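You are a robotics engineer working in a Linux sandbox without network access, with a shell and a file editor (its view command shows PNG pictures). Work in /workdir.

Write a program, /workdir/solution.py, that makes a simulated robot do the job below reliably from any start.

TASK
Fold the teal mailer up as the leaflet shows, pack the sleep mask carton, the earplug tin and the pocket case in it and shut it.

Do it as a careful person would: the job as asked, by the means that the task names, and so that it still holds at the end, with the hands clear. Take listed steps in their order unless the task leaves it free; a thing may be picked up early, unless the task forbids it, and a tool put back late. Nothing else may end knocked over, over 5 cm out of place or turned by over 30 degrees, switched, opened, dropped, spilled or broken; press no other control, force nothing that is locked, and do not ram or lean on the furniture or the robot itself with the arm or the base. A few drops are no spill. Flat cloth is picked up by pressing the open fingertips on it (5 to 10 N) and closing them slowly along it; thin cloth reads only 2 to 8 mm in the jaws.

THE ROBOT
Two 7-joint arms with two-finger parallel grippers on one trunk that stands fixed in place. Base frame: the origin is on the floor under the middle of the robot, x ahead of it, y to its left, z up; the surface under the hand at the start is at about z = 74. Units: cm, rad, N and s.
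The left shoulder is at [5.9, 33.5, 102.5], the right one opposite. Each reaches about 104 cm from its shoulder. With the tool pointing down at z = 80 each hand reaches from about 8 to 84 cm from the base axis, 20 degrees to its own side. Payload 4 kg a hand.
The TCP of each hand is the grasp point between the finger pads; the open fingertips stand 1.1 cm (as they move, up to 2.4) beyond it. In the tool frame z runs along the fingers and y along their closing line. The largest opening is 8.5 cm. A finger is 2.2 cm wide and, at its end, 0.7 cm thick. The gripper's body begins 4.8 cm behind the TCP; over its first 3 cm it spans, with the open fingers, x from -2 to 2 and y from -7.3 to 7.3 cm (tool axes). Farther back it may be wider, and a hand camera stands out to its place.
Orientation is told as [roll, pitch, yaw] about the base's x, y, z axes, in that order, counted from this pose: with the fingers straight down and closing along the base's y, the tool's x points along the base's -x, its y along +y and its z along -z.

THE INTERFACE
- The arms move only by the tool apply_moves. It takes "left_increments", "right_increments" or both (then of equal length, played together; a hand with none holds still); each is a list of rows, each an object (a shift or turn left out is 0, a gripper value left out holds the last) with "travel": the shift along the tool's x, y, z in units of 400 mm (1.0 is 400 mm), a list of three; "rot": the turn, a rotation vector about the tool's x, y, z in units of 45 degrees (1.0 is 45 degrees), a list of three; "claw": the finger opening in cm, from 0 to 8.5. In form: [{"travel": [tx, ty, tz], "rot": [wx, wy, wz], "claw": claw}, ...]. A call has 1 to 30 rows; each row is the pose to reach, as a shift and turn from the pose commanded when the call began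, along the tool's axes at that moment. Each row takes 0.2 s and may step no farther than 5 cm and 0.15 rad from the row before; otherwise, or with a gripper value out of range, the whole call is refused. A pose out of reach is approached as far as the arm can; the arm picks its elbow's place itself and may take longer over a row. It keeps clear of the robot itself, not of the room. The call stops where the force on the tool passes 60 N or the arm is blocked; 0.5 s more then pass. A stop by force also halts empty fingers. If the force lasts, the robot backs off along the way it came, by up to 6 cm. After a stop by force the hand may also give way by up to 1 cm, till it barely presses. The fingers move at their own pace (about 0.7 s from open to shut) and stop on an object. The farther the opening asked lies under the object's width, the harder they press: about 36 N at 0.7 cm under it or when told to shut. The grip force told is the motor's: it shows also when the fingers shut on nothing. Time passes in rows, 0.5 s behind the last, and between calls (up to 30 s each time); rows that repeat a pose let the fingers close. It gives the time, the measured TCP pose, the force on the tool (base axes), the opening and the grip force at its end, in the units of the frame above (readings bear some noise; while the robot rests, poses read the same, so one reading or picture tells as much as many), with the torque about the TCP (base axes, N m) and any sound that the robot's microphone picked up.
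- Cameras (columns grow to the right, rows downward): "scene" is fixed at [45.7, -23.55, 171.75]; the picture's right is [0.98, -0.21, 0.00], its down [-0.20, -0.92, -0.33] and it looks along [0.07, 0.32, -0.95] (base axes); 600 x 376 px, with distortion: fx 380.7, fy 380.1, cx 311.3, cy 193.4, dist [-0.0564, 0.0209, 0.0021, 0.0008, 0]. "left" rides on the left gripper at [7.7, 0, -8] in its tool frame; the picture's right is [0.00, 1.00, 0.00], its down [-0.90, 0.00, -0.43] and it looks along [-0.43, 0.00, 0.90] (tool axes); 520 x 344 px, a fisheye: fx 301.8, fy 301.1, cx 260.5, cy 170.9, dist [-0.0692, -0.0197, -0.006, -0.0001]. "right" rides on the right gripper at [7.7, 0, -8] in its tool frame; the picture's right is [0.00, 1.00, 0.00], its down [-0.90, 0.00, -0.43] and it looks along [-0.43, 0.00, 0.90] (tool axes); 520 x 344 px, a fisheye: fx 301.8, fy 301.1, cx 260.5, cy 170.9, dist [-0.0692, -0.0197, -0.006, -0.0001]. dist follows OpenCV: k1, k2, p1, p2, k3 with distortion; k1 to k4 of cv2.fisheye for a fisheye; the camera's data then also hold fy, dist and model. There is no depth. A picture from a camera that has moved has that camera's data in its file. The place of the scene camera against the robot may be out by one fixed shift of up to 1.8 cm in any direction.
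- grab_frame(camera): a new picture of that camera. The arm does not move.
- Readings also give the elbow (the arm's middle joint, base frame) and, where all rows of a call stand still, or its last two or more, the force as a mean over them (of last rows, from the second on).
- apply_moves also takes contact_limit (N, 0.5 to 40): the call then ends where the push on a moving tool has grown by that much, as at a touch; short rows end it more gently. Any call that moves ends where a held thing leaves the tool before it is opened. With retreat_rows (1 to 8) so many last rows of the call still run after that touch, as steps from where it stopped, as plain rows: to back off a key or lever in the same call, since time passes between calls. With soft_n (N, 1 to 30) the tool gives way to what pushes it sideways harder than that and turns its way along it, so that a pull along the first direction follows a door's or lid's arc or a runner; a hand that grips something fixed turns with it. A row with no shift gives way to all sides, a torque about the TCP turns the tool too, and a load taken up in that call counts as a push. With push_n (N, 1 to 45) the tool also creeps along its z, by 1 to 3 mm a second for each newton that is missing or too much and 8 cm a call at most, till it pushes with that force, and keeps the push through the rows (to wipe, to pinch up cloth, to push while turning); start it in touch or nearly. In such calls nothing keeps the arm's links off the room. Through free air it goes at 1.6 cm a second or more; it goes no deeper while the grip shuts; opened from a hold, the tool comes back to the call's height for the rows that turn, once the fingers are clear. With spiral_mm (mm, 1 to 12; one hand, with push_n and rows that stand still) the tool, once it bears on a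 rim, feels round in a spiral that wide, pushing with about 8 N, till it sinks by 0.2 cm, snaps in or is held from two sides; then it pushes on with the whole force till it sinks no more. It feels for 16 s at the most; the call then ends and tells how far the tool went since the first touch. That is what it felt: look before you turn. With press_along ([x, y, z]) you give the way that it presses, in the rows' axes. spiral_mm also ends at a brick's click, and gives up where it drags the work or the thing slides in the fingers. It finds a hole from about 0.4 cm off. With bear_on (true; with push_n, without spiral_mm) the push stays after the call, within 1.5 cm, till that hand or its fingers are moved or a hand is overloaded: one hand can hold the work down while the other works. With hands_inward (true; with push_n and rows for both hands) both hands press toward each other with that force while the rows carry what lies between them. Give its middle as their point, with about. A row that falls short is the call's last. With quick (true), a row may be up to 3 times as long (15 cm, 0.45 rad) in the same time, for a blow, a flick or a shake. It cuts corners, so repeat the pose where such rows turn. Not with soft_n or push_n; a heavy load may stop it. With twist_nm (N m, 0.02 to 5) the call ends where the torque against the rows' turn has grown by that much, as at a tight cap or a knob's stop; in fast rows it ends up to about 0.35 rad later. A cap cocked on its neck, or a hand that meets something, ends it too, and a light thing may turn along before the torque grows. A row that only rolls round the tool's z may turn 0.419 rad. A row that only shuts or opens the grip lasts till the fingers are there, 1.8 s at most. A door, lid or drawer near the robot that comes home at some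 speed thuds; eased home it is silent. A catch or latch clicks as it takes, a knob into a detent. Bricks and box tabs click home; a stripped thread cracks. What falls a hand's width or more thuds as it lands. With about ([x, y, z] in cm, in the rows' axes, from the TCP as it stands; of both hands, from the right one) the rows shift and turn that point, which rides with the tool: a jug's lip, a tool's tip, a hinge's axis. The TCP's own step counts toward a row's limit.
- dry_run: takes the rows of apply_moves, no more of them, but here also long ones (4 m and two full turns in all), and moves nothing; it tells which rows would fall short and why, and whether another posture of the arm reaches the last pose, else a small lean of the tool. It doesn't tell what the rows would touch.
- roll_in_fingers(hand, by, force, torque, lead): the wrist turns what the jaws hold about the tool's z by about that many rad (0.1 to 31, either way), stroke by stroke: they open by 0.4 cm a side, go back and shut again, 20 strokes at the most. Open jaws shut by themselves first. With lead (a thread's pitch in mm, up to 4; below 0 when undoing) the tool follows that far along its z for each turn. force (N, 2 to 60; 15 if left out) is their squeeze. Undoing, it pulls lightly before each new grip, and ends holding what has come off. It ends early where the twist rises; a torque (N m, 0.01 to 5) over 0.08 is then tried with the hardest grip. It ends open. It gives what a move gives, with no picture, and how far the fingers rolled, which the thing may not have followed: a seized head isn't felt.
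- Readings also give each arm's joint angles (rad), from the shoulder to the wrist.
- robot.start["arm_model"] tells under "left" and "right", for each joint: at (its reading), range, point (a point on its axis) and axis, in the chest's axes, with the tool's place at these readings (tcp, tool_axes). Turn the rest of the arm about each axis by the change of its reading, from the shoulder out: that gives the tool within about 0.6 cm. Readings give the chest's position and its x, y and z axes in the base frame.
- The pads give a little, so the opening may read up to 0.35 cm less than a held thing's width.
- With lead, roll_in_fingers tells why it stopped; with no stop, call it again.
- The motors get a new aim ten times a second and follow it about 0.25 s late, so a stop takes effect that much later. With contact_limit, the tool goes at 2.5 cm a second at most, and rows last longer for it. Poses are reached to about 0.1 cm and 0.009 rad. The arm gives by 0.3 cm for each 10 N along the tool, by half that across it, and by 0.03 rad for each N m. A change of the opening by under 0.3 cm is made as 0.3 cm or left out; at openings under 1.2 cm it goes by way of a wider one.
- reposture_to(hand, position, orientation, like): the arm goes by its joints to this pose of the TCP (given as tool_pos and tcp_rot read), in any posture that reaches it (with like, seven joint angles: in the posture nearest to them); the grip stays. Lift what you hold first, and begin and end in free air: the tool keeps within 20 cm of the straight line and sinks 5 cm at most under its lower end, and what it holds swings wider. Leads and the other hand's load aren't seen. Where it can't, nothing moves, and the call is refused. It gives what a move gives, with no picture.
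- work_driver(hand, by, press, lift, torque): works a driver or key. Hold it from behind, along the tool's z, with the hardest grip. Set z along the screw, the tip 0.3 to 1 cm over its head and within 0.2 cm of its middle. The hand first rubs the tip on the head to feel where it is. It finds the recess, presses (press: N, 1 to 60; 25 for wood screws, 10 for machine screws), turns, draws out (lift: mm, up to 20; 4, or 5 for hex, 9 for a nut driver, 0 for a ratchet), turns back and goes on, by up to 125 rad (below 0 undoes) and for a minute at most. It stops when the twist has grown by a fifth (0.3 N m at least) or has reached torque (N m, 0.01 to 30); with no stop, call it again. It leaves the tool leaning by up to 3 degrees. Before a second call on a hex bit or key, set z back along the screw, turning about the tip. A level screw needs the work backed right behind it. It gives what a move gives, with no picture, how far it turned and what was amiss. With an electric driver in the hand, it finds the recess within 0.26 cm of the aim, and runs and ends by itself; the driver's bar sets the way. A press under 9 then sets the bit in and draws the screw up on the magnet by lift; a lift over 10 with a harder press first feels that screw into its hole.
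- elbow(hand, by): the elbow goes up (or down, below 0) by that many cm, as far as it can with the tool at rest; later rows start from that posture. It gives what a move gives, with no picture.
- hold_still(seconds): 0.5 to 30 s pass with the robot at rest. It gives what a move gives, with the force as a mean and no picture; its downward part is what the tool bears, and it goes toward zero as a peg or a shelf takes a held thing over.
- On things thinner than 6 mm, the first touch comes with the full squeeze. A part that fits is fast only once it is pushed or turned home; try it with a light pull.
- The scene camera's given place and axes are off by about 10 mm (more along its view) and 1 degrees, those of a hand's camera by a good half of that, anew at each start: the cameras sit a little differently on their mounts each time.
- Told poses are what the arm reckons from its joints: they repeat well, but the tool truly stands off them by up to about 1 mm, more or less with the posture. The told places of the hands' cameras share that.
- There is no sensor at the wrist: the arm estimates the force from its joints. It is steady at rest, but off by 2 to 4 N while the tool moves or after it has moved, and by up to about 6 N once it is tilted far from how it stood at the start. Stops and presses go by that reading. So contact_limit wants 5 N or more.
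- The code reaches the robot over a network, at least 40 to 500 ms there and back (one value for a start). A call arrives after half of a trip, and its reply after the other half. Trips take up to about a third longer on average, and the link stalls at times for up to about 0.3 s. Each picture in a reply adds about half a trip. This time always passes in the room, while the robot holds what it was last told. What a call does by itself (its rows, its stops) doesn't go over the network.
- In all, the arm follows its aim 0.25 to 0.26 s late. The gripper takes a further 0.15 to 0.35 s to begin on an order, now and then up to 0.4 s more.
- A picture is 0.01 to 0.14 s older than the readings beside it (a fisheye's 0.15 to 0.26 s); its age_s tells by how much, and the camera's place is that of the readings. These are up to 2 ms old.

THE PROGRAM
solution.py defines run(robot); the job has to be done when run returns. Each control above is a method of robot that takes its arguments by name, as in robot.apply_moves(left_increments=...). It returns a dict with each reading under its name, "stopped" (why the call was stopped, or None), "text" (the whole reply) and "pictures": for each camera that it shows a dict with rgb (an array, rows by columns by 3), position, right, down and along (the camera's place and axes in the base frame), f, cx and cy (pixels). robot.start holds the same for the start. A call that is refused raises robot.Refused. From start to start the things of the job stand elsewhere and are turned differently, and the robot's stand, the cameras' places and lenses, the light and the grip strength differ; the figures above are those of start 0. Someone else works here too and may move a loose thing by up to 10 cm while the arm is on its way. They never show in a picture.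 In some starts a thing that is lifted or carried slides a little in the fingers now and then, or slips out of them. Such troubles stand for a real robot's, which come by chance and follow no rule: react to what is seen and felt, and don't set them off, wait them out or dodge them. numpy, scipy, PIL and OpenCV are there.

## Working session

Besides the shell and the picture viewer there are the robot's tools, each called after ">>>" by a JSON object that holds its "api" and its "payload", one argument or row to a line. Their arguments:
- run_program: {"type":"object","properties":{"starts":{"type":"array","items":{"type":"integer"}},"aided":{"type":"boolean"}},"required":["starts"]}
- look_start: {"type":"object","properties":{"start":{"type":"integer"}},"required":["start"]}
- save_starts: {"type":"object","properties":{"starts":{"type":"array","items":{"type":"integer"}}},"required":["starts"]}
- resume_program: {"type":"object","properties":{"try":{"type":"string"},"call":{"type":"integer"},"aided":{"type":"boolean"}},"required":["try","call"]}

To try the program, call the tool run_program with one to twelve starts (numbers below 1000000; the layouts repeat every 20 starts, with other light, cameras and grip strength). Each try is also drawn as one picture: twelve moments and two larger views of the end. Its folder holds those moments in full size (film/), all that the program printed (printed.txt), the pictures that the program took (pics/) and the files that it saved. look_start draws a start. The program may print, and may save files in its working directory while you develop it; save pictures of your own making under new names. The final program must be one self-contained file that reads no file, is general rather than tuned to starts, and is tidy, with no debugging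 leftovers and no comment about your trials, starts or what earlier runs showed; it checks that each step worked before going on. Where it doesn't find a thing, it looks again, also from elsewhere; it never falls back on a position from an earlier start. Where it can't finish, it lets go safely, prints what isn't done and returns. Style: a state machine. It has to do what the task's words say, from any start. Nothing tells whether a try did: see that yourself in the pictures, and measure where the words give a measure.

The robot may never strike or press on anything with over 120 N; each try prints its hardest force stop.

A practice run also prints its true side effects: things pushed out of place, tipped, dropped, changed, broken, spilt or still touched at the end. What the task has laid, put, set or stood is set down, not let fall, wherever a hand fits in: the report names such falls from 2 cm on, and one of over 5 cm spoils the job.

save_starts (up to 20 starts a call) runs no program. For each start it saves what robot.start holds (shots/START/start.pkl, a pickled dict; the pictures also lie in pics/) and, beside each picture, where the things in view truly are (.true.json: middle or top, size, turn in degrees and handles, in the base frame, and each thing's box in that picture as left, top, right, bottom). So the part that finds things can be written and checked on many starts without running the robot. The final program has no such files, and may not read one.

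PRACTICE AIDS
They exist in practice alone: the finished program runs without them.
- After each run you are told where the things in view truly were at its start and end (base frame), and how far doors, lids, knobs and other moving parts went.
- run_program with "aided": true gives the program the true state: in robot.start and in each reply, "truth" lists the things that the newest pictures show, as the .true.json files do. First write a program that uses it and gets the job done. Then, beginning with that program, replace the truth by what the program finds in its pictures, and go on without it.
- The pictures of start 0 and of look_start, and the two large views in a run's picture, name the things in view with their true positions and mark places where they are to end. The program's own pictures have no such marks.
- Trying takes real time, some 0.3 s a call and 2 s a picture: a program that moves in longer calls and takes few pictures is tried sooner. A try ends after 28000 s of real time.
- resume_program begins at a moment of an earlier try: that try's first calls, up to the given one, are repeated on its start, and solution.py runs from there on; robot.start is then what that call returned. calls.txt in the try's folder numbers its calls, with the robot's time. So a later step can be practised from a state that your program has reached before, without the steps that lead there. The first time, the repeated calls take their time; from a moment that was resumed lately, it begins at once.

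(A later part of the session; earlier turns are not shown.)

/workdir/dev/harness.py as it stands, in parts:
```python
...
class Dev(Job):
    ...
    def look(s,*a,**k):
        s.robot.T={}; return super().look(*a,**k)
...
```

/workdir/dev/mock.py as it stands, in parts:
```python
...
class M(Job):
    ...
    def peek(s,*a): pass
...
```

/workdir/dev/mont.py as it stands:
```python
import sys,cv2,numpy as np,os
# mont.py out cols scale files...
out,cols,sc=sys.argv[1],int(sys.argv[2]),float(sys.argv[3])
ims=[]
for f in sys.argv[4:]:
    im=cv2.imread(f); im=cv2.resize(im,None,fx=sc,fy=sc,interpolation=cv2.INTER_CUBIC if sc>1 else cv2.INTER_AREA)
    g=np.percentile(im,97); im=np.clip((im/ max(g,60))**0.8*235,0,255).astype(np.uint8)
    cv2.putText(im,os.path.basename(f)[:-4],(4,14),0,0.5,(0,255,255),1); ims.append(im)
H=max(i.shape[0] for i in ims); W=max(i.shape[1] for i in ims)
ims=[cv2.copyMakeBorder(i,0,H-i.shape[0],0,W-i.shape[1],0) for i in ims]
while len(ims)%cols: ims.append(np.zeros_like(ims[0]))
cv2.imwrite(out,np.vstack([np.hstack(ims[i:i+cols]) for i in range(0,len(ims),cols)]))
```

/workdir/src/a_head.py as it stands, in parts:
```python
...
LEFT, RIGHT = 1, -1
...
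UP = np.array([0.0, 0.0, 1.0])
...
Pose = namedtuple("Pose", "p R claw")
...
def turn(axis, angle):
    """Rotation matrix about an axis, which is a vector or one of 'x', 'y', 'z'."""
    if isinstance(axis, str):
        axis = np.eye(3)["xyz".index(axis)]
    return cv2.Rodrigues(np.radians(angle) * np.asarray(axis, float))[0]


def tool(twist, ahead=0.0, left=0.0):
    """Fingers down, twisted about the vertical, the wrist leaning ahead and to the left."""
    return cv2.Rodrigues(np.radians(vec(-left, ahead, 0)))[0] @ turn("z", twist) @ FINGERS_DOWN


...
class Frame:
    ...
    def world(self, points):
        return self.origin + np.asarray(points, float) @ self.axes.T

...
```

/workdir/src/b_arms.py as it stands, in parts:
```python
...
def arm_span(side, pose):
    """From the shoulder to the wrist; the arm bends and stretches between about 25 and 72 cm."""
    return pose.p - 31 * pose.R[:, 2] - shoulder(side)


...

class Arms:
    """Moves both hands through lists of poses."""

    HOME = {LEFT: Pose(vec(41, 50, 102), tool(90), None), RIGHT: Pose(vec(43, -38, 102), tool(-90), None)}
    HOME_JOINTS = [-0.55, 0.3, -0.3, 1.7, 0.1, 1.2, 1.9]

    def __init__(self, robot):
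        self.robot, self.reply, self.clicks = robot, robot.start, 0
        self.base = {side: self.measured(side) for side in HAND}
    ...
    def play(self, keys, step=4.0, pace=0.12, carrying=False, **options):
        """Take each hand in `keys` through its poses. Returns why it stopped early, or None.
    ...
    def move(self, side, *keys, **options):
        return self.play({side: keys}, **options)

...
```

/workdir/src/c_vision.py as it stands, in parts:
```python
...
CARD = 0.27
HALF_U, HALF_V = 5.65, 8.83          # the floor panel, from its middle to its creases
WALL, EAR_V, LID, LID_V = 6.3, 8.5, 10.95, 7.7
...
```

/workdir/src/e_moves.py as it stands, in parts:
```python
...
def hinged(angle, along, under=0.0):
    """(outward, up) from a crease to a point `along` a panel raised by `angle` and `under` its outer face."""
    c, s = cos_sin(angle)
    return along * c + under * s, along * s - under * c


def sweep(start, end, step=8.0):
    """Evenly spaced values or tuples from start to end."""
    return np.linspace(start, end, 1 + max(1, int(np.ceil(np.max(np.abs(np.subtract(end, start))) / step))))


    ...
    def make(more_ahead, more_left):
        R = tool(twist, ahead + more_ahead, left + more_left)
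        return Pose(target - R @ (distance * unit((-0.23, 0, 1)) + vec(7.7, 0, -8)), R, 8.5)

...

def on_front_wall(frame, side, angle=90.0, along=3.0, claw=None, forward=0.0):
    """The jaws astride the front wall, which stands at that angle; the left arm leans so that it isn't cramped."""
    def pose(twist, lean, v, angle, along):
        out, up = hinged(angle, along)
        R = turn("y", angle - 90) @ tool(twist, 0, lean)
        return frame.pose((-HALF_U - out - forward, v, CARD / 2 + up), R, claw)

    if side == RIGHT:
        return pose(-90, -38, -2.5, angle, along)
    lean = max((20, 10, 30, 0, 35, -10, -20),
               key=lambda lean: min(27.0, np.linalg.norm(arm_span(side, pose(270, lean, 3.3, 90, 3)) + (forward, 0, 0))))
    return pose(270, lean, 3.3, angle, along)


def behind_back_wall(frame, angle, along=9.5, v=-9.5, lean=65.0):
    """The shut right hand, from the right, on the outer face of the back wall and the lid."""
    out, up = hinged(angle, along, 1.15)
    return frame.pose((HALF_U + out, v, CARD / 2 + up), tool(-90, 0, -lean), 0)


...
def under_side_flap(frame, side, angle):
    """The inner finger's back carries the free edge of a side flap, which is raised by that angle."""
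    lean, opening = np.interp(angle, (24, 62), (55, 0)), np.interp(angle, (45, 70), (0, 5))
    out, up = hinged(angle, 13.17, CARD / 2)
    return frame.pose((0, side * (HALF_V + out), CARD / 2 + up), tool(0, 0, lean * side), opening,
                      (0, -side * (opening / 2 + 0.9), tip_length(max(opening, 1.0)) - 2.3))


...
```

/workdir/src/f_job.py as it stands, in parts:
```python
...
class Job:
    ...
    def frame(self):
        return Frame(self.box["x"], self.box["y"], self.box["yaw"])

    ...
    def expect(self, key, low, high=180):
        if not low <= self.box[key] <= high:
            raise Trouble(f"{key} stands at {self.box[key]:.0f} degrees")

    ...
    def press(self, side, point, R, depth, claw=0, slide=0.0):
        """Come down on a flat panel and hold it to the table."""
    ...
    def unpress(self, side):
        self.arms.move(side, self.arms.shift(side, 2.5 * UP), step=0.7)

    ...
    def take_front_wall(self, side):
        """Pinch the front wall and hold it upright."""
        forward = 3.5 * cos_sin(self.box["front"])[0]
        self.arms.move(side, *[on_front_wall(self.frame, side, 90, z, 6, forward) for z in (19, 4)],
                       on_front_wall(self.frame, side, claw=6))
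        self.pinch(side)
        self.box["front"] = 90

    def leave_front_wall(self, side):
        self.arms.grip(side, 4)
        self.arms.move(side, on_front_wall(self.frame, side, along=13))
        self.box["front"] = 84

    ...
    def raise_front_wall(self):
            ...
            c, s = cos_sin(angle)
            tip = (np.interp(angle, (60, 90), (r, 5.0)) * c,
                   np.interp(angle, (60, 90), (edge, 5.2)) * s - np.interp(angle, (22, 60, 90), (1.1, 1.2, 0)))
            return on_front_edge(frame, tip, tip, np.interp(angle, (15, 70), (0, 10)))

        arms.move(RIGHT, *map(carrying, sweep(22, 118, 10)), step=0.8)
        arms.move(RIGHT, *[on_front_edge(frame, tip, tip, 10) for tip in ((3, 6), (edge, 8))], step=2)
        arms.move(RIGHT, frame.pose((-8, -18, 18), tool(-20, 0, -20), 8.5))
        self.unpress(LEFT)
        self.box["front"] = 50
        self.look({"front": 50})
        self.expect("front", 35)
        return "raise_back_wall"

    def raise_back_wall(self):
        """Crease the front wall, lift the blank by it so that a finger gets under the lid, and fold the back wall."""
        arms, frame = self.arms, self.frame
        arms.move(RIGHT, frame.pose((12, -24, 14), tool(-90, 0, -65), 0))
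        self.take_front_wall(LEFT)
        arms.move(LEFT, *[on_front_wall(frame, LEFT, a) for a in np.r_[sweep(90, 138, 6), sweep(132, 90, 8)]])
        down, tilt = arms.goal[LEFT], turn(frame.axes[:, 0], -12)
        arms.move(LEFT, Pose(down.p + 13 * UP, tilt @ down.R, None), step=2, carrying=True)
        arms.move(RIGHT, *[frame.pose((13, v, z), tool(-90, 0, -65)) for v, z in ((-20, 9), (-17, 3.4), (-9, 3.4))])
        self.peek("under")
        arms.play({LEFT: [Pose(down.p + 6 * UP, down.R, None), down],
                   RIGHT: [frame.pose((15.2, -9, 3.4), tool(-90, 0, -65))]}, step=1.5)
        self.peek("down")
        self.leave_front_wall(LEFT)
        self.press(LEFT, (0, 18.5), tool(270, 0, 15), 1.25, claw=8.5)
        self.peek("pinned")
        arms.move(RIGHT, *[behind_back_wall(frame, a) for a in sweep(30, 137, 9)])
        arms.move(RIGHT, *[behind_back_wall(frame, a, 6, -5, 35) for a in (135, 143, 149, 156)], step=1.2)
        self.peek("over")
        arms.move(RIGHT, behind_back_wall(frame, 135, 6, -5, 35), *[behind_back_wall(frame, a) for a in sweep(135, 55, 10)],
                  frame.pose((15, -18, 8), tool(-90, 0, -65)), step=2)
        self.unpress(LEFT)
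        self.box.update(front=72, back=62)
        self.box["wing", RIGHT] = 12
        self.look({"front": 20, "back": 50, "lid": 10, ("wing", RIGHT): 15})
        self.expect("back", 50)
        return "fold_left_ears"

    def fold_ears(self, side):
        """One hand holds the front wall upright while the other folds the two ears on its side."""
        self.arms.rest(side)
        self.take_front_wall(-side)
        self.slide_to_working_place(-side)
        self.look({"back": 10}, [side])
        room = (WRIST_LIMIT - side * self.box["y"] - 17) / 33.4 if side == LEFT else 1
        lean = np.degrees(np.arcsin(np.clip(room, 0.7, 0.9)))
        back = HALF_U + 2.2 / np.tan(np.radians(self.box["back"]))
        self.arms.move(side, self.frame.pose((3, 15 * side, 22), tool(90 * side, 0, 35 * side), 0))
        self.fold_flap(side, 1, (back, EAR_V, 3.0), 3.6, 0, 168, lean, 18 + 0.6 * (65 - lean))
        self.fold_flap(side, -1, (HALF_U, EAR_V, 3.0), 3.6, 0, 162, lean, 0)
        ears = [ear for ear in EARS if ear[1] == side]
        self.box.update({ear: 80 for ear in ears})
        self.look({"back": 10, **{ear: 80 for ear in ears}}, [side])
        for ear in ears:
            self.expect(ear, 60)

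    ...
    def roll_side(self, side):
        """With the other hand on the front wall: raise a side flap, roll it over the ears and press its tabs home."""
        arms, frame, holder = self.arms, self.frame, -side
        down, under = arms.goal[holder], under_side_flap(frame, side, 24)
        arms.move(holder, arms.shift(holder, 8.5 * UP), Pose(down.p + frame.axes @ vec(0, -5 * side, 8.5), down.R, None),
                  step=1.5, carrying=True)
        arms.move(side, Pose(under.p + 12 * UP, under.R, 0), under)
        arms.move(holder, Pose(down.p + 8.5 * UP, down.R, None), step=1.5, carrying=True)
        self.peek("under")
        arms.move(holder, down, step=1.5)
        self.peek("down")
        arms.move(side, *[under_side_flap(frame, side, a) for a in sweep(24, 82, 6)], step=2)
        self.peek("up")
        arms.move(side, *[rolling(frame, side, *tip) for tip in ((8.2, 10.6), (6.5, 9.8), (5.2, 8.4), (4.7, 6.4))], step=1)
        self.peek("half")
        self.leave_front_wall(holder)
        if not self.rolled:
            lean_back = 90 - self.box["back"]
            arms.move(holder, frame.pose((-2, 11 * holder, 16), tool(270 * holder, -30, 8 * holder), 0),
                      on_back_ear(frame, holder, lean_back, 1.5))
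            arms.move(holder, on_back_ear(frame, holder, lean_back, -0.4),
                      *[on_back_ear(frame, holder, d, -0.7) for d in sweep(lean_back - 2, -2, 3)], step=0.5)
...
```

```bash
cd /workdir && cat > dev/ed.py <<'E'
def sub(f,a,b,n=1):
    f=f if '/' in f else __import__('glob').glob(f'/workdir/src/{f}_*.py')[0]
    s=open(f).read(); assert s.count(a)>=1,(f,a); open(f,'w').write(s.replace(a,b) if n==0 else s.replace(a,b,n))
def between(f,a,b,new):
    f=f if '/' in f else __import__('glob').glob(f'/workdir/src/{f}_*.py')[0]
    s=open(f).read(); i=s.index(a); j=s.index(b,i+1); open(f,'w').write(s[:i]+new+s[j:])
E
python3 - <<'E'
exec(open('/workdir/dev/ed.py').read())
between('f','        arms.play({LEFT: [Pose(down.p + 6','        self.peek("over")','''        down = on_front_wall(frame, LEFT, forward=1.5)
        arms.play({LEFT: [down._replace(p=down.p + 6 * UP), down],
                   RIGHT: [frame.pose((15.2, -9, 3.4), tool(-90, 0, -65))]}, step=1.5)
        self.leave_front_wall(LEFT)
        self.press(LEFT, (0, 1), tool(270, -8, 15), 1.0)
        self.peek("pinned")
        arms.move(RIGHT, *[behind_back_wall(frame, a, 9.5, v) for a, v in np.r_[
            sweep((25, -9), (55, -7)), sweep((60, -7), (88, -7)), sweep((80, -7), (45, -7))]])
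        self.peek("back")
        self.unpress(LEFT)
        arms.move(LEFT, frame.pose((0, 6, 11), tool(270, 0, 15)))
        self.press(LEFT, (0, 18.5), tool(270, 0, 15), 1.0, claw=6.5)
        self.peek("flap")
        arms.move(RIGHT, *[behind_back_wall(frame, a, 9.5, -7) for a in sweep(45, 110, 9)])
        self.peek("110")
        arms.move(RIGHT, *[behind_back_wall(frame, a, 6, -5, 35) for a in (125, 135, 143, 150, 157)], step=1.2)
''')
between('f','        arms.move(RIGHT, behind_back_wall(frame, 135, 6, -5, 35), *','        self.unpress(LEFT)','''        arms.move(RIGHT, *[behind_back_wall(frame, a, 6, -5, 35) for a in (140, 125)],
                  *[behind_back_wall(frame, a, 9.5, -7) for a in sweep(110, 55, 10)],
                  frame.pose((15, -18, 8), tool(-90, 0, -65)), step=2)
''')
sub('e','def behind_back_wall(frame, angle, along=9.5, v=-9.5, lean=65.0)','def behind_back_wall(frame, angle, along, v, lean=65.0)')
E
python3 dev/mock.py 2>&1 | grep -v Warn | grep -E 'raise_back|Error|line' | cut -c1-200; dev/mk "PEEK=['raise_back','roll']"
```

```text
square_up 1 0; raise_front_wall 8 15; raise_back_wall 20 48; fold_left_ears 43 108; fold_right_ears 57 149; roll_right_side 69 192; roll_left_side 94 241; pack 120 290; fold_wings 120 290; shut_lid 13
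  raise_back_wall    reach L 24-49 R 38-50 wristY 55 hands 20 Rw-Ls 42
square_up 1 0; raise_front_wall 20 40; raise_back_wall 32 74; fold_left_ears 55 133; fold_right_ears 69 173; roll_right_side 81 214; roll_left_side 106 264; pack 132 312; fold_wings 132 312; shut_lid 
  raise_back_wall    reach L 35-62 R 45-58 wristY 42 hands 20 Rw-Ls 61
```

>>> {"api": "resume_program", "payload": {
  "try": "056_start6",
  "call": 58,
  "aided": true
}}

```text
start 6: the program ran to its end; ended at 199 s after 47 calls; force stops 0; side effects: none; picture: runs/057_start6/film.png
truly, at the start (base frame, cm): teal mailer middle [41.0, 30.4, 74.1], turned -86.0 degrees; sleep mask carton middle [46.2, -4.3, 75.3], turned -78.0 degrees; teal mailer inside top [41.4, 30.4, 74.3], turned -86.0 degrees; earplug tin middle [38.8, -5.6, 75.3], turned -90.0 degrees; pocket case middle [32.0, -7.1, 75.3], turned -74.0 degrees; teal mailer left lid wing middle [57.8, 41.5, 74.1], turned to 0.0 degrees (shut 90.0, open 0.0); teal mailer lid middle [58.4, 31.5, 74.1], turned to -0.0 degrees (shut 90.0, open 0.0); order tray middle [39.3, -5.5, 74.5], turned -80.0 degrees; teal mailer left back ear middle [48.9, 41.9, 74.1], turned to 0.0 degrees (shut 90.0, open 0.0); teal mailer back wall middle [49.8, 30.9, 74.1], turned to -0.0 degrees (shut 90.0, open 0.0); teal mailer tuck flap middle [66.6, 32.0, 74.1], turned to -0.0 degrees (shut 90.0, open 0.0); teal mailer left outer wall middle [40.2, 42.3, 74.1], turned to -0.0 degrees (shut 90.0, open 0.0); teal mailer right inner wall middle [42.2, 11.5, 74.1], turned to 0.0 degrees (shut 90.0, open 0.0); teal mailer right lid wing middle [59.0, 21.5, 74.1], turned to 0.0 degrees (shut 90.0, open 0.0); teal mailer left wall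 top middle [40.0, 45.8, 74.1], turned to 0.0 degrees (shut 90.0, open 0.0); leaflet middle [82.3, 28.4, 87.3], turned -105.0 degrees
truly, at the end (base frame, cm): teal mailer middle [37.9, 26.1, 74.5], turned -86.0 degrees; sleep mask carton middle [46.2, -4.3, 75.3], turned -78.0 degrees; teal mailer inside top [38.3, 26.2, 74.6], turned -86.0 degrees; earplug tin middle [38.8, -5.6, 75.3], turned -90.0 degrees; pocket case middle [32.0, -7.1, 75.3], turned -74.0 degrees; teal mailer right front ear middle [31.9, 14.7, 77.6], turned to -1.0 degrees (shut 90.0, open 0.0); teal mailer left front ear middle [30.3, 36.6, 77.6], turned to -1.0 degrees (shut 90.0, open 0.0); teal mailer left outer wall middle [37.0, 38.1, 74.5], turned to -0.0 degrees (shut 90.0, open 0.0); teal mailer right outer wall middle [38.7, 14.2, 74.5], turned to 0.1 degrees (shut 90.0, open 0.0); teal mailer left wall top middle [36.7, 41.6, 74.5], turned to -0.2 degrees (shut 90.0, open 0.0); teal mailer front wall middle [31.1, 25.7, 77.8], turned to 66.3 degrees (shut 90.0, open 0.0); teal mailer right wall top middle [39.0, 10.7, 74.5], turned to -0.1 degrees (shut 90.0, open 0.0); teal mailer right inner wall middle [39.2, 7.3, 74.5], turned to -0.0 degrees (shut 90.0, open 0.0); teal mailer left inner wall middle [36.5, 45.0, 74.5], turned to 0.2 degrees (shut 90.0, open 0.0); teal mailer left back ear middle [45.7, 37.7, 74.2], turned to 0.2 degrees (shut 90.0, open 0.0); teal mailer right back ear middle [47.3, 15.8, 74.2], turned to 0.0 degrees (shut 90.0, open 0.0)
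truly, parts that move: teal mailer left lid wing turns from 90 (shut) to 0 (open) degrees: 0 at the start, 0 to 0.4 on the way, 0.4 at the end; teal mailer lid turns from 90 (shut) to 0 (open) degrees: -0 at the start, -2.1 to 2.4 on the way, -1.9 at the end; teal mailer left back ear turns from 90 (shut) to 0 (open) degrees: 0 at the start, 0 to 0.2 on the way, 0.2 at the end; teal mailer back wall turns from 90 (shut) to 0 (open) degrees: -0 at the start, -0.1 to 20.3 on the way, 4.6 at the end; teal mailer tuck flap turns from 90 (shut) to 0 (open) degrees: -0 at the start, -0 to 0.3 on the way, 0.3 at the end; teal mailer left outer wall turns from 90 (shut) to 0 (open) degrees: -0 at the start, -0 to 2.3 on the way, -0 at the end; teal mailer right inner wall turns from 90 (shut) to 0 (open) degrees: 0 at the start, 0 to 0 on the way, -0 at the end; teal mailer right lid wing turns from 90 (shut) to 0 (open) degrees: 0 at the start, 0 to 34.8 on the way, 34.8 at the end
```

```bash
cd /workdir && dev/lg 1 | cut -c1-220
```

```text
runs/057_start6
resume /workdir/runs/056_start6/ckpt0058.pkl 0.1
58 == raise_back_wall t=127
  68 under |l[-5.6  2.9 16.2] F[2. 0. 2.] o0.27 |r[13.  -9.1  3.3] F[ 2. -1. -4.] o0.00 [37.1, 23.8, 85.8] 0 t 25 fr68 rw2 li2 ba2
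  76 pinned |l[0.3 1.2 0.5] F[ 3.  0. 29.] o0.00 |r[15.1 -9.   3.1] F[ 3. -4. -8.] o0.00 [37.9, 26.1, 74.1] 4 t 0 rw24 ba20
  80 back |l[0.3 1.2 0.5] F[ 3.  0. 29.] o0.00 |r[13.1 -7.   5.8] F[ 1. -3. -2.] o0.00 [37.9, 26.1, 74.1] 4 t 0 rw35 ba4 li-2
  87 flap |l[ 0.  18.5 -0.3] F[-0. -0. 26.] o6.83 |r[13.2 -7.   5.9] F[ 2. -2. -4.] o0.00 [37.8, 26.1, 74.2] 4 t 0 
  91 110 |l[ 0.1 18.5 -0.3] F[ 0. -0. 26.] o6.83 |r[ 3.5 -7.   9.3] F[ 4. -1. -4.] o0.00 [37.8, 26.1, 74.2] 4 t 0 
  95 over |l[ 0.1 18.5 -0.3] F[-0. -0. 26.] o6.83 |r[ 0.5 -5.   3.4] F[ 3. -3. -4.] o0.00 [37.8, 26.1, 74.2] 4 t 0 
   ! 97 ['stopped in row 4 (left hand): the held thing left the tool; the commanded pose is now the measured one']
  102 look [37.8 26.1  4.3] err [-0.1  0.   0.3] sup 0.94 fr 71/66
  TROUBLE 102 back stands at 2 degrees  
105 end 196.8
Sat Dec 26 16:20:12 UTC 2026
```

```bash
cd /workdir && ls runs/057_start6/pics | grep png | tr '\n' ' '; python3 dev/mont.py /tmp/m.png 3 0.8 $(ls runs/057_start6/pics/*_scene.png | sed -n '2,4p') $(ls runs/057_start6/pics/*_right.png | sed -n '2,4p')
```

```text
085_scene.png 086_left.png 087_right.png 094_scene.png 095_left.png 096_right.png 098_scene.png 099_left.png 100_right.png 105_scene.png 106_left.png 107_right.png 109_scene.png 110_left.png 111_right.png 113_scene.png 114_left.png 115_right.png 122_left.png 123_right.png 124_scene.png 125_left.png 126_right.png 
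```

View /tmp/m.png

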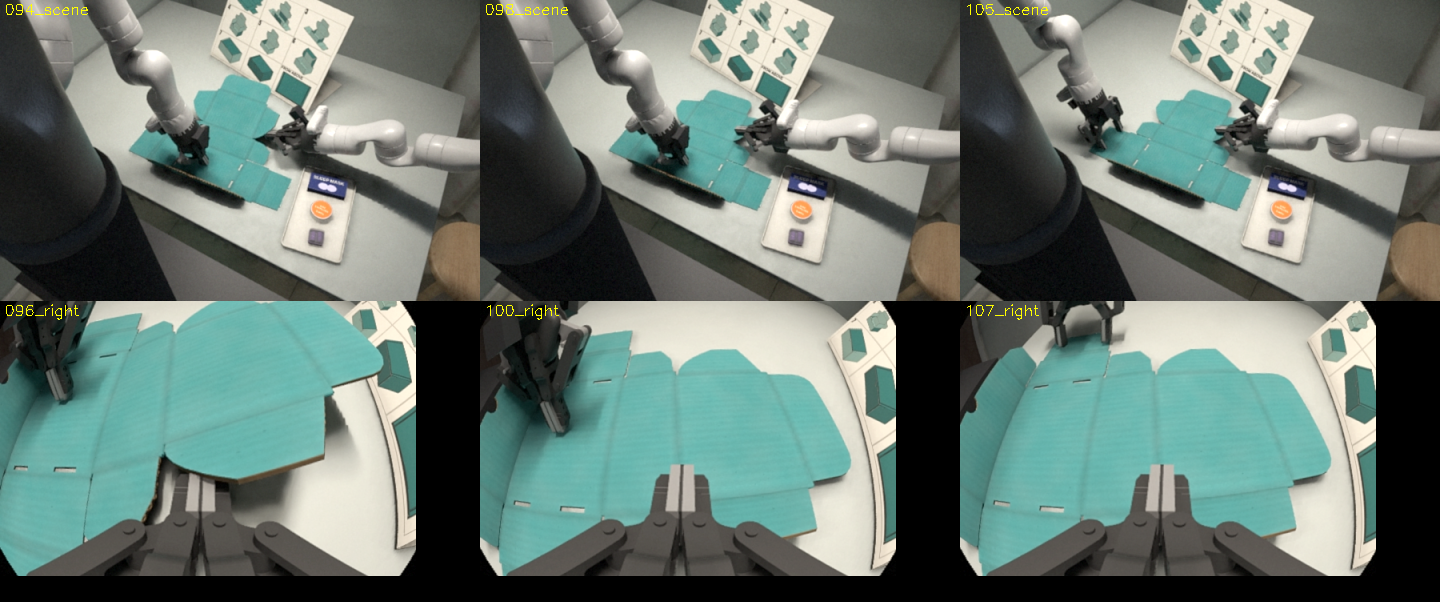

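```bash
cd /workdir && python3 - <<'E'
exec(open('/workdir/dev/ed.py').read())
between('f','        arms.move(RIGHT, frame.pose((12, -24, 14)','        self.unpress(LEFT)\n        self.box.update(front=72','''        waiting = behind_back_wall(frame, 38, -19)
        arms.move(RIGHT, waiting._replace(p=waiting.p + 8 * UP), waiting)
        self.take_front_wall(LEFT)
        arms.move(LEFT, *[on_front_wall(frame, LEFT, a) for a in sweep(90, 141, 5)])
        self.peek("crease")
        arms.move(LEFT, *[on_front_wall(frame, LEFT, a) for a in sweep(132, 90, 8)])
        down, tilt = arms.goal[LEFT], turn(frame.axes[:, 0], -12)
        arms.move(LEFT, Pose(down.p + 14 * UP, tilt @ down.R, None), step=2, carrying=True)
        arms.move(RIGHT, behind_back_wall(frame, 38), step=2.5)
        self.peek("under")
        down = on_front_wall(frame, LEFT, forward=1.5)
        arms.move(LEFT, down._replace(p=down.p + 6 * UP), down, step=1.5)
        self.leave_front_wall(LEFT)
        self.press(LEFT, (0, 1), tool(270, -8, 15), 0.8)
        self.peek("pinned")
        arms.move(RIGHT, *[behind_back_wall(frame, a) for a in np.r_[sweep(38, 88), sweep(80, 50)]])
        self.peek("back")
        self.unpress(LEFT)
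        arms.move(LEFT, frame.pose((0, 6, 11), tool(270, 0, 15)))
        self.press(LEFT, (0, 18.5), tool(270, 0, 15), 0.9, claw=6.5)
        self.peek("flap")
        arms.move(RIGHT, *[behind_back_wall(frame, a) for a in sweep(50, 157, 6)], step=1.5)
        self.peek("over")
        arms.move(RIGHT, *[behind_back_wall(frame, a) for a in sweep(150, 45, 10)], behind_back_wall(frame, 45, -19), step=2)
''')
between('e','def behind_back_wall','def behind_flap','''def behind_back_wall(frame, angle, v=-5.0):
    """The shut right hand, from the right, on the outer face of the lid and, past upright, of the back wall."""
    out, up = hinged(angle, np.interp(angle, (95, 125), (9.5, 6)), 1.15)
    return frame.pose((HALF_U + out, v, CARD / 2 + up), tool(-90, 0, -np.interp(angle, (95, 135), (80, 35))), 0)


''')
E
python3 dev/mock.py 2>&1 | grep -v Warn | grep -E '  raise_back|Error|line' | cut -c1-200; dev/mk "PEEK=['raise_back','roll']"
```

```text
  raise_back_wall    reach L 24-50 R 38-51 wristY 55 hands 19 Rw-Ls 42
  raise_back_wall    reach L 35-63 R 45-59 wristY 42 hands 19 Rw-Ls 61
```

>>> {"api": "resume_program", "payload": {
  "try": "056_start6",
  "call": 58,
  "aided": true
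}}

```text
start 6: the program ran to its end; ended at 202 s after 47 calls; force stops 0; side effects: none; picture: runs/058_start6/film.png
truly, at the start (base frame, cm): teal mailer middle [41.0, 30.4, 74.1], turned -86.0 degrees; sleep mask carton middle [46.2, -4.3, 75.3], turned -78.0 degrees; teal mailer inside top [41.4, 30.4, 74.3], turned -86.0 degrees; earplug tin middle [38.8, -5.6, 75.3], turned -90.0 degrees; pocket case middle [32.0, -7.1, 75.3], turned -74.0 degrees; teal mailer left lid wing middle [57.8, 41.5, 74.1], turned to 0.0 degrees (shut 90.0, open 0.0); teal mailer lid middle [58.4, 31.5, 74.1], turned to -0.0 degrees (shut 90.0, open 0.0); order tray middle [39.3, -5.5, 74.5], turned -80.0 degrees; teal mailer left back ear middle [48.9, 41.9, 74.1], turned to 0.0 degrees (shut 90.0, open 0.0); teal mailer back wall middle [49.8, 30.9, 74.1], turned to -0.0 degrees (shut 90.0, open 0.0); teal mailer tuck flap middle [66.6, 32.0, 74.1], turned to -0.0 degrees (shut 90.0, open 0.0); teal mailer left outer wall middle [40.2, 42.3, 74.1], turned to -0.0 degrees (shut 90.0, open 0.0); teal mailer right inner wall middle [42.2, 11.5, 74.1], turned to 0.0 degrees (shut 90.0, open 0.0); teal mailer right lid wing middle [59.0, 21.5, 74.1], turned to 0.0 degrees (shut 90.0, open 0.0); teal mailer left wall top middle [40.0, 45.8, 74.1], turned to 0.0 degrees (shut 90.0, open 0.0); leaflet middle [82.3, 28.4, 87.3], turned -105.0 degrees
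truly, at the end (base frame, cm): teal mailer middle [29.4, 29.6, 74.2], turned -109.0 degrees; sleep mask carton middle [46.2, -4.3, 75.3], turned -78.0 degrees; teal mailer inside top [29.8, 29.5, 74.3], turned -109.0 degrees; earplug tin middle [38.8, -5.6, 75.3], turned -90.0 degrees; pocket case middle [32.0, -7.1, 75.3], turned -74.0 degrees; teal mailer right lid wing middle [40.7, 15.4, 81.1], turned to 23.0 degrees (shut 90.0, open 0.0); teal mailer left lid wing middle [47.5, 34.0, 80.4], turned to 0.3 degrees (shut 90.0, open 0.0); teal mailer tuck flap middle [50.9, 22.3, 84.7], turned to 0.2 degrees (shut 90.0, open 0.0); teal mailer right back ear middle [33.5, 16.6, 76.0], turned to 7.1 degrees (shut 90.0, open 0.0); teal mailer lid middle [44.2, 24.6, 80.3], turned to 0.6 degrees (shut 90.0, open 0.0); teal mailer left front ear middle [26.7, 42.1, 77.0], turned to -0.8 degrees (shut 90.0, open 0.0); teal mailer left back ear middle [40.7, 37.4, 75.7], turned to 0.2 degrees (shut 90.0, open 0.0); teal mailer left outer wall middle [33.2, 41.0, 74.2], turned to 0.0 degrees (shut 90.0, open 0.0); teal mailer left wall top middle [34.4, 44.3, 74.2], turned to -0.1 degrees (shut 90.0, open 0.0); teal mailer front wall middle [23.2, 31.7, 77.1], turned to 73.2 degrees (shut 90.0, open 0.0); teal mailer back wall middle [37.3, 26.9, 75.8], turned to 31.4 degrees (shut 90.0, open 0.0)
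truly, parts that move: teal mailer left lid wing turns from 90 (shut) to 0 (open) degrees: 0 at the start, 0 to 0.3 on the way, 0.3 at the end; teal mailer lid turns from 90 (shut) to 0 (open) degrees: -0 at the start, -0.2 to 2.7 on the way, 0.6 at the end; teal mailer left back ear turns from 90 (shut) to 0 (open) degrees: 0 at the start, 0 to 0.2 on the way, 0.2 at the end; teal mailer back wall turns from 90 (shut) to 0 (open) degrees: -0 at the start, -0.1 to 57.1 on the way, 31.4 at the end; teal mailer tuck flap turns from 90 (shut) to 0 (open) degrees: -0 at the start, -0 to 0.2 on the way, 0.2 at the end; teal mailer left outer wall turns from 90 (shut) to 0 (open) degrees: -0 at the start, -0 to 2.4 on the way, 0 at the end; teal mailer right inner wall turns from 90 (shut) to 0 (open) degrees: 0 at the start, 0 to 0 on the way, -0 at the end; teal mailer right lid wing turns from 90 (shut) to 0 (open) degrees: 0 at the start, 0 to 43.3 on the way, 23 at the end
```

```bash
cd /workdir && dev/lg 1 | cut -c1-220
```

```text
runs/058_start6
resume /workdir/runs/057_start6/ckpt0058.pkl 0.0
58 == raise_back_wall t=127
  66 crease |l[-3.2  3.5  2.2] F[ 0. -0. 11.] o0.32 |r[ 13.8 -19.    4.9] F[ 3. -2. -5.] o0.00 [37.5, 25.6, 74.1] 0 t 0 fr140 lfe-7 rfe-7
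  72 under |l[-5.6  2.9 17.2] F[2. 0. 3.] o0.27 |r[13.8 -5.1  4.9] F[ 3. -4. -5.] o0.00 [37.1, 24.0, 86.8] 0 t 25 fr68 rw2 lfe-1 rfe-1
  80 pinned |l[0.4 1.2 0.5] F[ 3.  1. 23.] o0.00 |r[13.9 -5.2  5. ] F[ 4. -6. -7.] o0.00 [36.2, 25.3, 74.1] 2 t 0 rw35 ba39 fr74 rbe7 li2
  84 back |l[0.4 1.2 0.5] F[ 3.  1. 22.] o0.00 |r[12.6 -5.   6.5] F[ 2. -5. -4.] o0.00 [36.2, 25.3, 74.1] 2 t 0 ba53
   ! 85 ['stopped in row 3 (left hand): the held thing left the tool; the commanded pose is now the measured one']
  92 flap |l[-0.2 18.3 -0.4] F[-3.  1. 19.] o6.80 |r[12.6 -5.   6.7] F[ 2. -4. -4.] o0.00 [33.3, 27.6, 74.4] -4 t 2 rw22 lo2 ba38
  96 over |l[ 0.2 18.4 -0.5] F[ 1.  0. 14.] o6.80 |r[ 0.6 -5.1  3.6] F[ 2. -6. -1.] o0.00 [29.4, 29.7, 74.8] -19 t 3 rw43 ba57
  102 look [32.7 27.9 -7.1] err [ 3.3 -1.7 11.9] sup 0.21 rw 29/23 li -10/1 fr 48/73 ba 26/31
  TROUBLE 102 back stands at 31 degrees  
105 end 200.3
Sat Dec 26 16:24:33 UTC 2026
```

```bash
cd /workdir && python3 - <<'E'
exec(open('/workdir/dev/ed.py').read())
sub('b','''class Arms:''','''def roomy_lean(make):
    """A sideways lean for the left hand's pose make(lean) at which that arm is not cramped."""
    return max((20, 10, 30, 0, 35, -10, -20), key=lambda lean: min(27.0, np.linalg.norm(arm_span(LEFT, make(lean)))))


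class Arms:''')
between('e','def on_front_wall','def behind_flap','''def on_front_wall(frame, side, angle=90.0, along=3.0, claw=None, forward=0.0):
    """The jaws astride the front wall, which stands at that angle."""
    def pose(lean, angle=90.0, along=3.0, forward=0.0):
        (out, up), (twist, v) = hinged(angle, along), (270, 3.3) if side == LEFT else (-90, -2.5)
        return frame.pose((-HALF_U - out - forward, v, CARD / 2 + up), turn("y", angle - 90) @ tool(twist, 0, lean), claw)

    return pose(roomy_lean(pose) if side == LEFT else -38, angle, along, forward)


def behind_back_wall(frame, angle, v=-5.0):
    """The shut right hand, from the right, on the outer face of the lid and, past upright, of the back wall."""
    out, up = hinged(angle, np.interp(angle, (95, 125), (9.0, 5.8)), np.interp(angle, (95, 157), (1.2, 0.9)))
    R = tool(np.interp(angle, (39, 85), (-68, 0)), np.interp(angle, (42, 85, 125, 157), (0, 20, 20, 5)),
             -np.interp(angle, (60, 95, 135), (80, 68, 35)))
    return frame.pose((HALF_U + out, v, CARD / 2 + up), R, 0)


''')
between('f','        waiting = behind_back_wall','        self.peek("over")','''        waiting = behind_back_wall(frame, 39, -19)
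        arms.move(RIGHT, waiting._replace(p=waiting.p + 8 * UP), waiting)
        self.take_front_wall(LEFT)
        arms.move(LEFT, *[on_front_wall(frame, LEFT, a) for a in sweep(90, 141, 5)])
        arms.move(LEFT, *[on_front_wall(frame, LEFT, a) for a in sweep(132, 90, 8)])
        down, tilt = arms.goal[LEFT], turn(frame.axes[:, 0], -12)
        arms.move(LEFT, Pose(down.p + 14 * UP, tilt @ down.R, None), step=2, carrying=True)
        arms.move(RIGHT, behind_back_wall(frame, 39), step=2.5)
        arms.move(LEFT, down._replace(p=down.p + 6 * UP), down, step=1.5)
        self.leave_front_wall(LEFT)
        lean = roomy_lean(lambda lean: frame.pose((-1.5, 1, 0), tool(270, -12, lean)))
        self.press(LEFT, (-1.5, 1), tool(270, -12, lean), 0.8)
        self.peek("pinned")
        arms.move(RIGHT, *[behind_back_wall(frame, a) for a in sweep(39, 105)])
        self.peek("105")
        arms.move(RIGHT, *[behind_back_wall(frame, a) for a in sweep(97, 39)])
        self.peek("back")
        self.unpress(LEFT)
        self.box.update(front=74, back=45)
        self.look({"front": 15, "back": 30}, [LEFT])
        self.expect("back", 25)
        frame = self.frame
        arms.move(LEFT, frame.pose((0, 18.5, 16), tool(270, 0, 15)))
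        self.press(LEFT, (0, 18.5), tool(270, 0, 15), 1.1, claw=8)
        self.peek("flap")
        arms.move(RIGHT, *[behind_back_wall(frame, a) for a in sweep(42, 157, 6)], step=1.5)
''')
E
python3 dev/mock.py 2>&1 | grep -v Warn | grep -E '  raise_back|Error|line' | cut -c1-200; dev/mk "PEEK=['raise_back','roll']"
```

```text
  raise_back_wall    reach L 26-50 R 38-54 wristY 55 hands 14 Rw-Ls 44
  raise_back_wall    reach L 34-63 R 45-60 wristY 42 hands 19 Rw-Ls 63
```

>>> {"api": "resume_program", "payload": {
  "try": "056_start6",
  "call": 58,
  "aided": true
}}

```text
start 6: the program ran to its end; ended at 387 s after 150 calls; force stops 0; side effects: none; picture: runs/059_start6/film.png
truly, at the start (base frame, cm): teal mailer middle [41.0, 30.4, 74.1], turned -86.0 degrees; sleep mask carton middle [46.2, -4.3, 75.3], turned -78.0 degrees; teal mailer inside top [41.4, 30.4, 74.3], turned -86.0 degrees; earplug tin middle [38.8, -5.6, 75.3], turned -90.0 degrees; pocket case middle [32.0, -7.1, 75.3], turned -74.0 degrees; teal mailer left lid wing middle [57.8, 41.5, 74.1], turned to 0.0 degrees (shut 90.0, open 0.0); teal mailer lid middle [58.4, 31.5, 74.1], turned to -0.0 degrees (shut 90.0, open 0.0); order tray middle [39.3, -5.5, 74.5], turned -80.0 degrees; teal mailer left back ear middle [48.9, 41.9, 74.1], turned to 0.0 degrees (shut 90.0, open 0.0); teal mailer back wall middle [49.8, 30.9, 74.1], turned to -0.0 degrees (shut 90.0, open 0.0); teal mailer tuck flap middle [66.6, 32.0, 74.1], turned to -0.0 degrees (shut 90.0, open 0.0); teal mailer left outer wall middle [40.2, 42.3, 74.1], turned to -0.0 degrees (shut 90.0, open 0.0); teal mailer right inner wall middle [42.2, 11.5, 74.1], turned to 0.0 degrees (shut 90.0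, open 0.0); teal mailer right lid wing middle [59.0, 21.5, 74.1], turned to 0.0 degrees (shut 90.0, open 0.0); teal mailer left wall top middle [40.0, 45.8, 74.1], turned to 0.0 degrees (shut 90.0, open 0.0); leaflet middle [82.3, 28.4, 87.3], turned -105.0 degrees
truly, at the end (base frame, cm): teal mailer middle [45.5, 26.5, 74.1], turned -88.0 degrees; sleep mask carton middle [46.2, -4.3, 75.3], turned -78.0 degrees; teal mailer inside top [45.9, 26.5, 74.3], turned -88.0 degrees; earplug tin middle [38.8, -5.6, 75.3], turned -90.0 degrees; pocket case middle [32.0, -7.1, 75.3], turned -74.0 degrees; teal mailer left lid wing middle [54.2, 36.9, 85.5], turned to 0.1 degrees (shut 90.0, open 0.0); teal mailer right lid wing middle [54.9, 16.8, 85.5], turned to 1.2 degrees (shut 90.0, open 0.0); teal mailer tuck flap middle [56.9, 26.9, 93.4], turned to -0.3 degrees (shut 90.0, open 0.0); teal mailer lid middle [54.5, 26.9, 85.5], turned to -0.2 degrees (shut 90.0, open 0.0); teal mailer right front ear middle [41.6, 17.5, 77.8], turned to 82.3 degrees (shut 90.0, open 0.0); teal mailer left front ear middle [40.9, 35.2, 77.8], turned to 81.8 degrees (shut 90.0, open 0.0); teal mailer left back ear middle [49.3, 35.7, 77.7], turned to 76.7 degrees (shut 90.0, open 0.0); teal mailer right back ear middle [50.0, 17.8, 77.7], turned to 81.1 degrees (shut 90.0, open 0.0); teal mailer left outer wall middle [45.1, 38.5, 74.2], turned to 0.3 degrees (shut 90.0, open 0.0); teal mailer right outer wall middle [46.0, 14.5, 74.2], turned to 0.3 degrees (shut 90.0, open 0.0); teal mailer left wall top middle [44.9, 42.0, 74.2], turned to -0.3 degrees (shut 90.0, open 0.0)
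truly, parts that move: teal mailer left lid wing turns from 90 (shut) to 0 (open) degrees: 0 at the start, 0 to 0.3 on the way, 0.1 at the end; teal mailer lid turns from 90 (shut) to 0 (open) degrees: -0 at the start, -0.2 to 4.7 on the way, -0.2 at the end; teal mailer left back ear turns from 90 (shut) to 0 (open) degrees: 0 at the start, -13 to 152.4 on the way, 76.7 at the end; teal mailer back wall turns from 90 (shut) to 0 (open) degrees: -0 at the start, -0.1 to 143.7 on the way, 73.4 at the end; teal mailer tuck flap turns from 90 (shut) to 0 (open) degrees: -0 at the start, -0.4 to 0.2 on the way, -0.3 at the end; teal mailer left outer wall turns from 90 (shut) to 0 (open) degrees: -0 at the start, -0 to 2.3 on the way, 0.3 at the end; teal mailer right inner wall turns from 90 (shut) to 0 (open) degrees: 0 at the start, 0 to 1.1 on the way, 1.1 at the end; teal mailer right lid wing turns from 90 (shut) to 0 (open) degrees: 0 at the start, 0 to 6.4 on the way, 1.2 at the end
```

```bash
cd /workdir && dev/lg 1 | cut -c1-220
```

```text
runs/059_start6
resume /workdir/runs/058_start6/ckpt0058.pkl 0.0
58 == raise_back_wall t=127
  74 pinned |l[-1.1  1.1  0.8] F[ 4.  2. 26.] o0.00 |r[13.4 -5.1  4.6] F[  2.  -6. -11.] o0.00 [38.3, 25.2, 74.4] 1 t 3 fr66 rbe31 ba45
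  78 105 |l[-1.3  1.   0.7] F[-0.  2. 22.] o0.00 |r[ 5.  -5.   8.3] F[ 8. -2. -1.] o0.00 [38.2, 25.2, 74.2] 0 t 0 fr62 ba107 rbe12 li5 ro-2
  82 back |l[-1.3  1.   0.6] F[ 1.  2. 21.] o0.00 |r[13.5 -5.2  4.8] F[ 2. -6. -1.] o0.00 [38.2, 25.2, 74.1] 0 t 0 rbe19 li1 ba56 ro0
  86 look [37.5 26.  -3.2] err [-0.   0.1 -0.2] sup 0.80 rbe 0/14 ba 50/49
  93 flap |l[ 0.1 18.3 -0.8] F[-0. -2. 26.] o8.52 |r[13.4 -4.7  4.7] F[ 3. -4. -7.] o0.00 [37.5, 26.0, 74.2] -3 t 0 
  97 over |l[ 0.1 18.4 -0.8] F[-0. -2. 25.] o8.52 |r[ 1.6 -5.   4.2] F[11. -5. 12.] o0.00 [37.3, 26.0, 74.1] -4 t 0 rbe-13 ba144 lbe-13
   ! 99 ['stopped in row 4 (left hand): the held thing left the tool; the commanded pose is now the measured one']
  104 look [37.2 26.  -4.1] err [ 0.  -0.  -0.1] sup 0.89 rw 2/1 li 1/1 rbe 14/-2
105 == fold_left_ears t=224
  111 look [45.  26.4  0.1] err [-0.  -0.1  0.1] sup 0.80 ba 67/68
  118 look [45.  26.5  0.2] err [-0.1 -0.   0.2] sup 0.78 lfe 81/82 ba 58/57 lbe 81/78
  123 look [45.2 26.4  0.3] err [ 0.1 -0.1  0.3] sup 0.84 
124 == fold_right_ears t=270
  131 look [45.  26.6 -0.2] err [-0.1  0.2 -0.2] sup 0.69 ba 59/60
  138 look [45.1 26.5 -0.2] err [-0.   0.1 -0.2] sup 0.72 rfe 82/83 ba 59/59 rbe 83/81
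139 == roll_right_side t=316
  145 under |l[-5.8  4.2 11.9] F[-1. 19.  6.] o0.32 |r[  0.6 -20.5   3.1] F[  8. -18.  -5.] o0.00 [43.3, 27.8, 78.7] -1 t 43 fr48 ro6
  149 down |l[-5.7  3.4  3.2] F[3. 1. 5.] o0.27 |r[ -0.  -19.5   3.4] F[-0. -2. -4.] o0.00 [45.2, 26.7, 74.2] 0 t 0 fr90 ro1
  153 up |l[-5.7  3.4  3.2] F[4. 0. 5.] o0.27 |r[  0.  -14.2  10.7] F[ 0. -4. -2.] o5.00 [45.1, 26.7, 74.2] 0 t 0 
  157 half |l[-5.7  3.4  3.2] F[4. 0. 5.] o0.27 |r[-0.  -7.5  6.1] F[ 2. -3.  0.] o5.00 [45.1, 26.7, 74.2] 0 t 0 
  164 ear |l[3.9 8.8 6.1] F[ 4.  1. 14.] o0.00 |r[ 0.  -7.5  6.2] F[ 2. -2. -1.] o5.00 [45.5, 26.5, 74.4] 2 t 1 ba92
  168 3.5 |l[3.9 8.8 6.1] F[ 3.  0. 14.] o0.00 |r[-0.  -7.5  3.3] F[ 0. -2. -1.] o5.00 [45.5, 26.5, 74.3] 2 t 1 fr72
  172 o3 |l[3.9 8.7 6.1] F[ 3.  0. 14.] o0.00 |r[ 0.  -7.4  2.3] F[ 1. -3. -1.] o2.99 [45.5, 26.5, 74.3] 2 t 1 rbe84
  176 o2.4 |l[3.9 8.8 6.1] F[ 3.  1. 14.] o0.00 |r[-0.  -7.8  2.4] F[ 0. -2. -1.] o2.40 [45.5, 26.5, 74.3] 2 t 1 
  180 o1.9 |l[3.9 8.8 6.1] F[ 3.  1. 14.] o0.00 |r[-0.  -8.   2.5] F[ 1. -1. -2.] o1.92 [45.5, 26.5, 74.3] 2 t 1 
  184 o1.5 |l[3.9 8.8 6.1] F[ 3.  1. 14.] o0.00 |r[ 0.  -8.2  2.3] F[ 0. -1. -0.] o1.51 [45.5, 26.5, 74.3] 2 t 1 
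  188 o1.2 |l[3.9 8.8 6.1] F[ 3.  1. 14.] o0.00 |r[ 0.  -8.4  2.3] F[ 1. -1. -1.] o1.24 [45.5, 26.5, 74.3] 2 t 1 
  192 o0 |l[3.9 8.8 6.1] F[ 3.  1. 14.] o0.00 |r[-0.  -8.5  2.4] F[ 1. -0. -1.] o0.32 [45.5, 26.5, 74.3] 2 t 1 rfe88 rbe88
  199 pressed 0 |l[3.9 8.8 6.1] F[ 3.  1. 14.] o0.00 |r[ 0.  -8.2  4.8] F[ 2. -2.  0.] o0.00 [45.5, 26.5, 74.3] 2 t 1 rfe82 rbe81
  205 look [46.4 26.3  5. ] err [ 0.9 -0.2  3. ] sup 0.29 li -17/-0 rbe 90/81 ro 66/0
  TROUBLE 205 ('outer', -1) stands at 0 degrees  
208 end 384.9
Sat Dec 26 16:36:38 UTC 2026
```

```bash
cd /workdir && python3 - <<'E'
exec(open('/workdir/dev/ed.py').read())
between('f','        down, under = arms.goal[holder]','        self.peek("down")','''        down, under = arms.goal[holder], under_side_flap(frame, side, 24)
        pivot = frame.world((0, holder * HALF_V, 0))
        tipped = [Pose(pivot + R @ (down.p - pivot), R @ down.R, None)
                  for R in (turn(frame.axes[:, 0], side * angle) for angle in sweep(0, 18, 3))]
        outside = under._replace(p=under.p - 4 * under.R[:, 2])
        arms.move(side, outside._replace(p=outside.p + 13 * UP), outside)
        arms.move(holder, *tipped)
        self.peek("tipped")
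        arms.move(side, under, step=1.5)
        arms.move(holder, *tipped[::-1])
''')
between('f','        back = HALF_U + 2.2','        self.arms.move(side, self.frame.pose((3, 15','')
sub('f','(back, EAR_V, 3.0)','(HALF_U + 0.3, EAR_V, 3.0)')
E
python3 dev/mock.py 2>&1 | grep -v Warn | grep -E '  roll|Error|line' | cut -c1-200; dev/mk "PEEK=['roll']"
```

```text
  roll_right_side    reach L 28-45 R 40-69 wristY 55 hands 15 Rw-Ls 42
  roll_left_side     reach L 41-51 R 37-53 wristY 64 hands 16 Rw-Ls 45
  roll_right_side    reach L 28-43 R 41-64 wristY 42 hands 15 Rw-Ls 50
  roll_left_side     reach L 43-52 R 39-49 wristY 64 hands 16 Rw-Ls 55
```

>>> {"api": "resume_program", "payload": {
  "try": "059_start6",
  "call": 105,
  "aided": true
}}

```text
start 6: the program ran to its end; ended at 262 s after 16 calls; force stops 0; side effects: order box front is still touched; picture: runs/060_start6/film.png
truly, at the start (base frame, cm): teal mailer middle [41.0, 30.4, 74.1], turned -86.0 degrees; sleep mask carton middle [46.2, -4.3, 75.3], turned -78.0 degrees; teal mailer inside top [41.4, 30.4, 74.3], turned -86.0 degrees; earplug tin middle [38.8, -5.6, 75.3], turned -90.0 degrees; pocket case middle [32.0, -7.1, 75.3], turned -74.0 degrees; teal mailer left lid wing middle [57.8, 41.5, 74.1], turned to 0.0 degrees (shut 90.0, open 0.0); teal mailer lid middle [58.4, 31.5, 74.1], turned to -0.0 degrees (shut 90.0, open 0.0); order tray middle [39.3, -5.5, 74.5], turned -80.0 degrees; teal mailer left back ear middle [48.9, 41.9, 74.1], turned to 0.0 degrees (shut 90.0, open 0.0); teal mailer back wall middle [49.8, 30.9, 74.1], turned to -0.0 degrees (shut 90.0, open 0.0); teal mailer tuck flap middle [66.6, 32.0, 74.1], turned to -0.0 degrees (shut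 90.0, open 0.0); teal mailer left outer wall middle [40.2, 42.3, 74.1], turned to -0.0 degrees (shut 90.0, open 0.0); teal mailer right inner wall middle [42.2, 11.5, 74.1], turned to 0.0 degrees (shut 90.0, open 0.0); teal mailer right lid wing middle [59.0, 21.5, 74.1], turned to 0.0 degrees (shut 90.0, open 0.0); teal mailer left wall top middle [40.0, 45.8, 74.1], turned to 0.0 degrees (shut 90.0, open 0.0); leaflet middle [82.3, 28.4, 87.3], turned -105.0 degrees
truly, at the end (base frame, cm): teal mailer middle [45.1, 24.3, 74.7], turned -90.0 degrees; sleep mask carton middle [45.8, -7.5, 75.3], turned -85.0 degrees; teal mailer inside top [45.5, 24.3, 74.8], turned -90.0 degrees; earplug tin middle [38.4, -7.9, 75.3], turned -96.0 degrees; pocket case middle [31.4, -8.7, 75.3], turned -81.0 degrees; teal mailer front wall middle [39.4, 24.2, 77.9], turned to 88.3 degrees (shut 90.0, open 0.0); teal mailer right front ear middle [39.4, 13.2, 77.4], turned to -0.5 degrees (shut 90.0, open 0.0); teal mailer left front ear middle [41.7, 33.6, 78.2], turned to 68.0 degrees (shut 90.0, open 0.0); teal mailer right outer wall middle [45.0, 12.4, 74.3], turned to 2.3 degrees (shut 90.0, open 0.0); teal mailer back wall middle [51.9, 24.2, 77.4], turned to 68.5 degrees (shut 90.0, open 0.0); teal mailer right wall top middle [45.0, 8.9, 74.3], turned to 0.6 degrees (shut 90.0, open 0.0); teal mailer left outer wall middle [45.1, 36.3, 75.1], turned to -1.8 degrees (shut 90.0, open 0.0); teal mailer right back ear middle [51.9, 13.2, 76.8], turned to 0.1 degrees (shut 90.0, open 0.0); teal mailer lid middle [55.6, 23.9, 85.2], turned to -3.2 degrees (shut 90.0, open 0.0); teal mailer left back ear middle [51.6, 35.2, 77.9], turned to 7.8 degrees (shut 90.0, open 0.0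); teal mailer right inner wall middle [45.0, 5.4, 74.4], turned to 0.6 degrees (shut 90.0, open 0.0)
truly, parts that move: teal mailer left lid wing turns from 90 (shut) to 0 (open) degrees: 0 at the start, 0 to 0.3 on the way, 0.3 at the end; teal mailer lid turns from 90 (shut) to 0 (open) degrees: -0 at the start, -3.2 to 4.7 on the way, -3.2 at the end; teal mailer left back ear turns from 90 (shut) to 0 (open) degrees: 0 at the start, -13 to 21.2 on the way, 7.8 at the end; teal mailer back wall turns from 90 (shut) to 0 (open) degrees: -0 at the start, -0.1 to 143.7 on the way, 68.5 at the end; teal mailer tuck flap turns from 90 (shut) to 0 (open) degrees: -0 at the start, -0.4 to 0.2 on the way, -0.4 at the end; teal mailer left outer wall turns from 90 (shut) to 0 (open) degrees: -0 at the start, -3.8 to 2.3 on the way, -1.8 at the end; teal mailer right inner wall turns from 90 (shut) to 0 (open) degrees: 0 at the start, 0 to 0.7 on the way, 0.6 at the end; teal mailer right lid wing turns from 90 (shut) to 0 (open) degrees: 0 at the start, 0 to 6.4 on the way, 1.4 at the end
```

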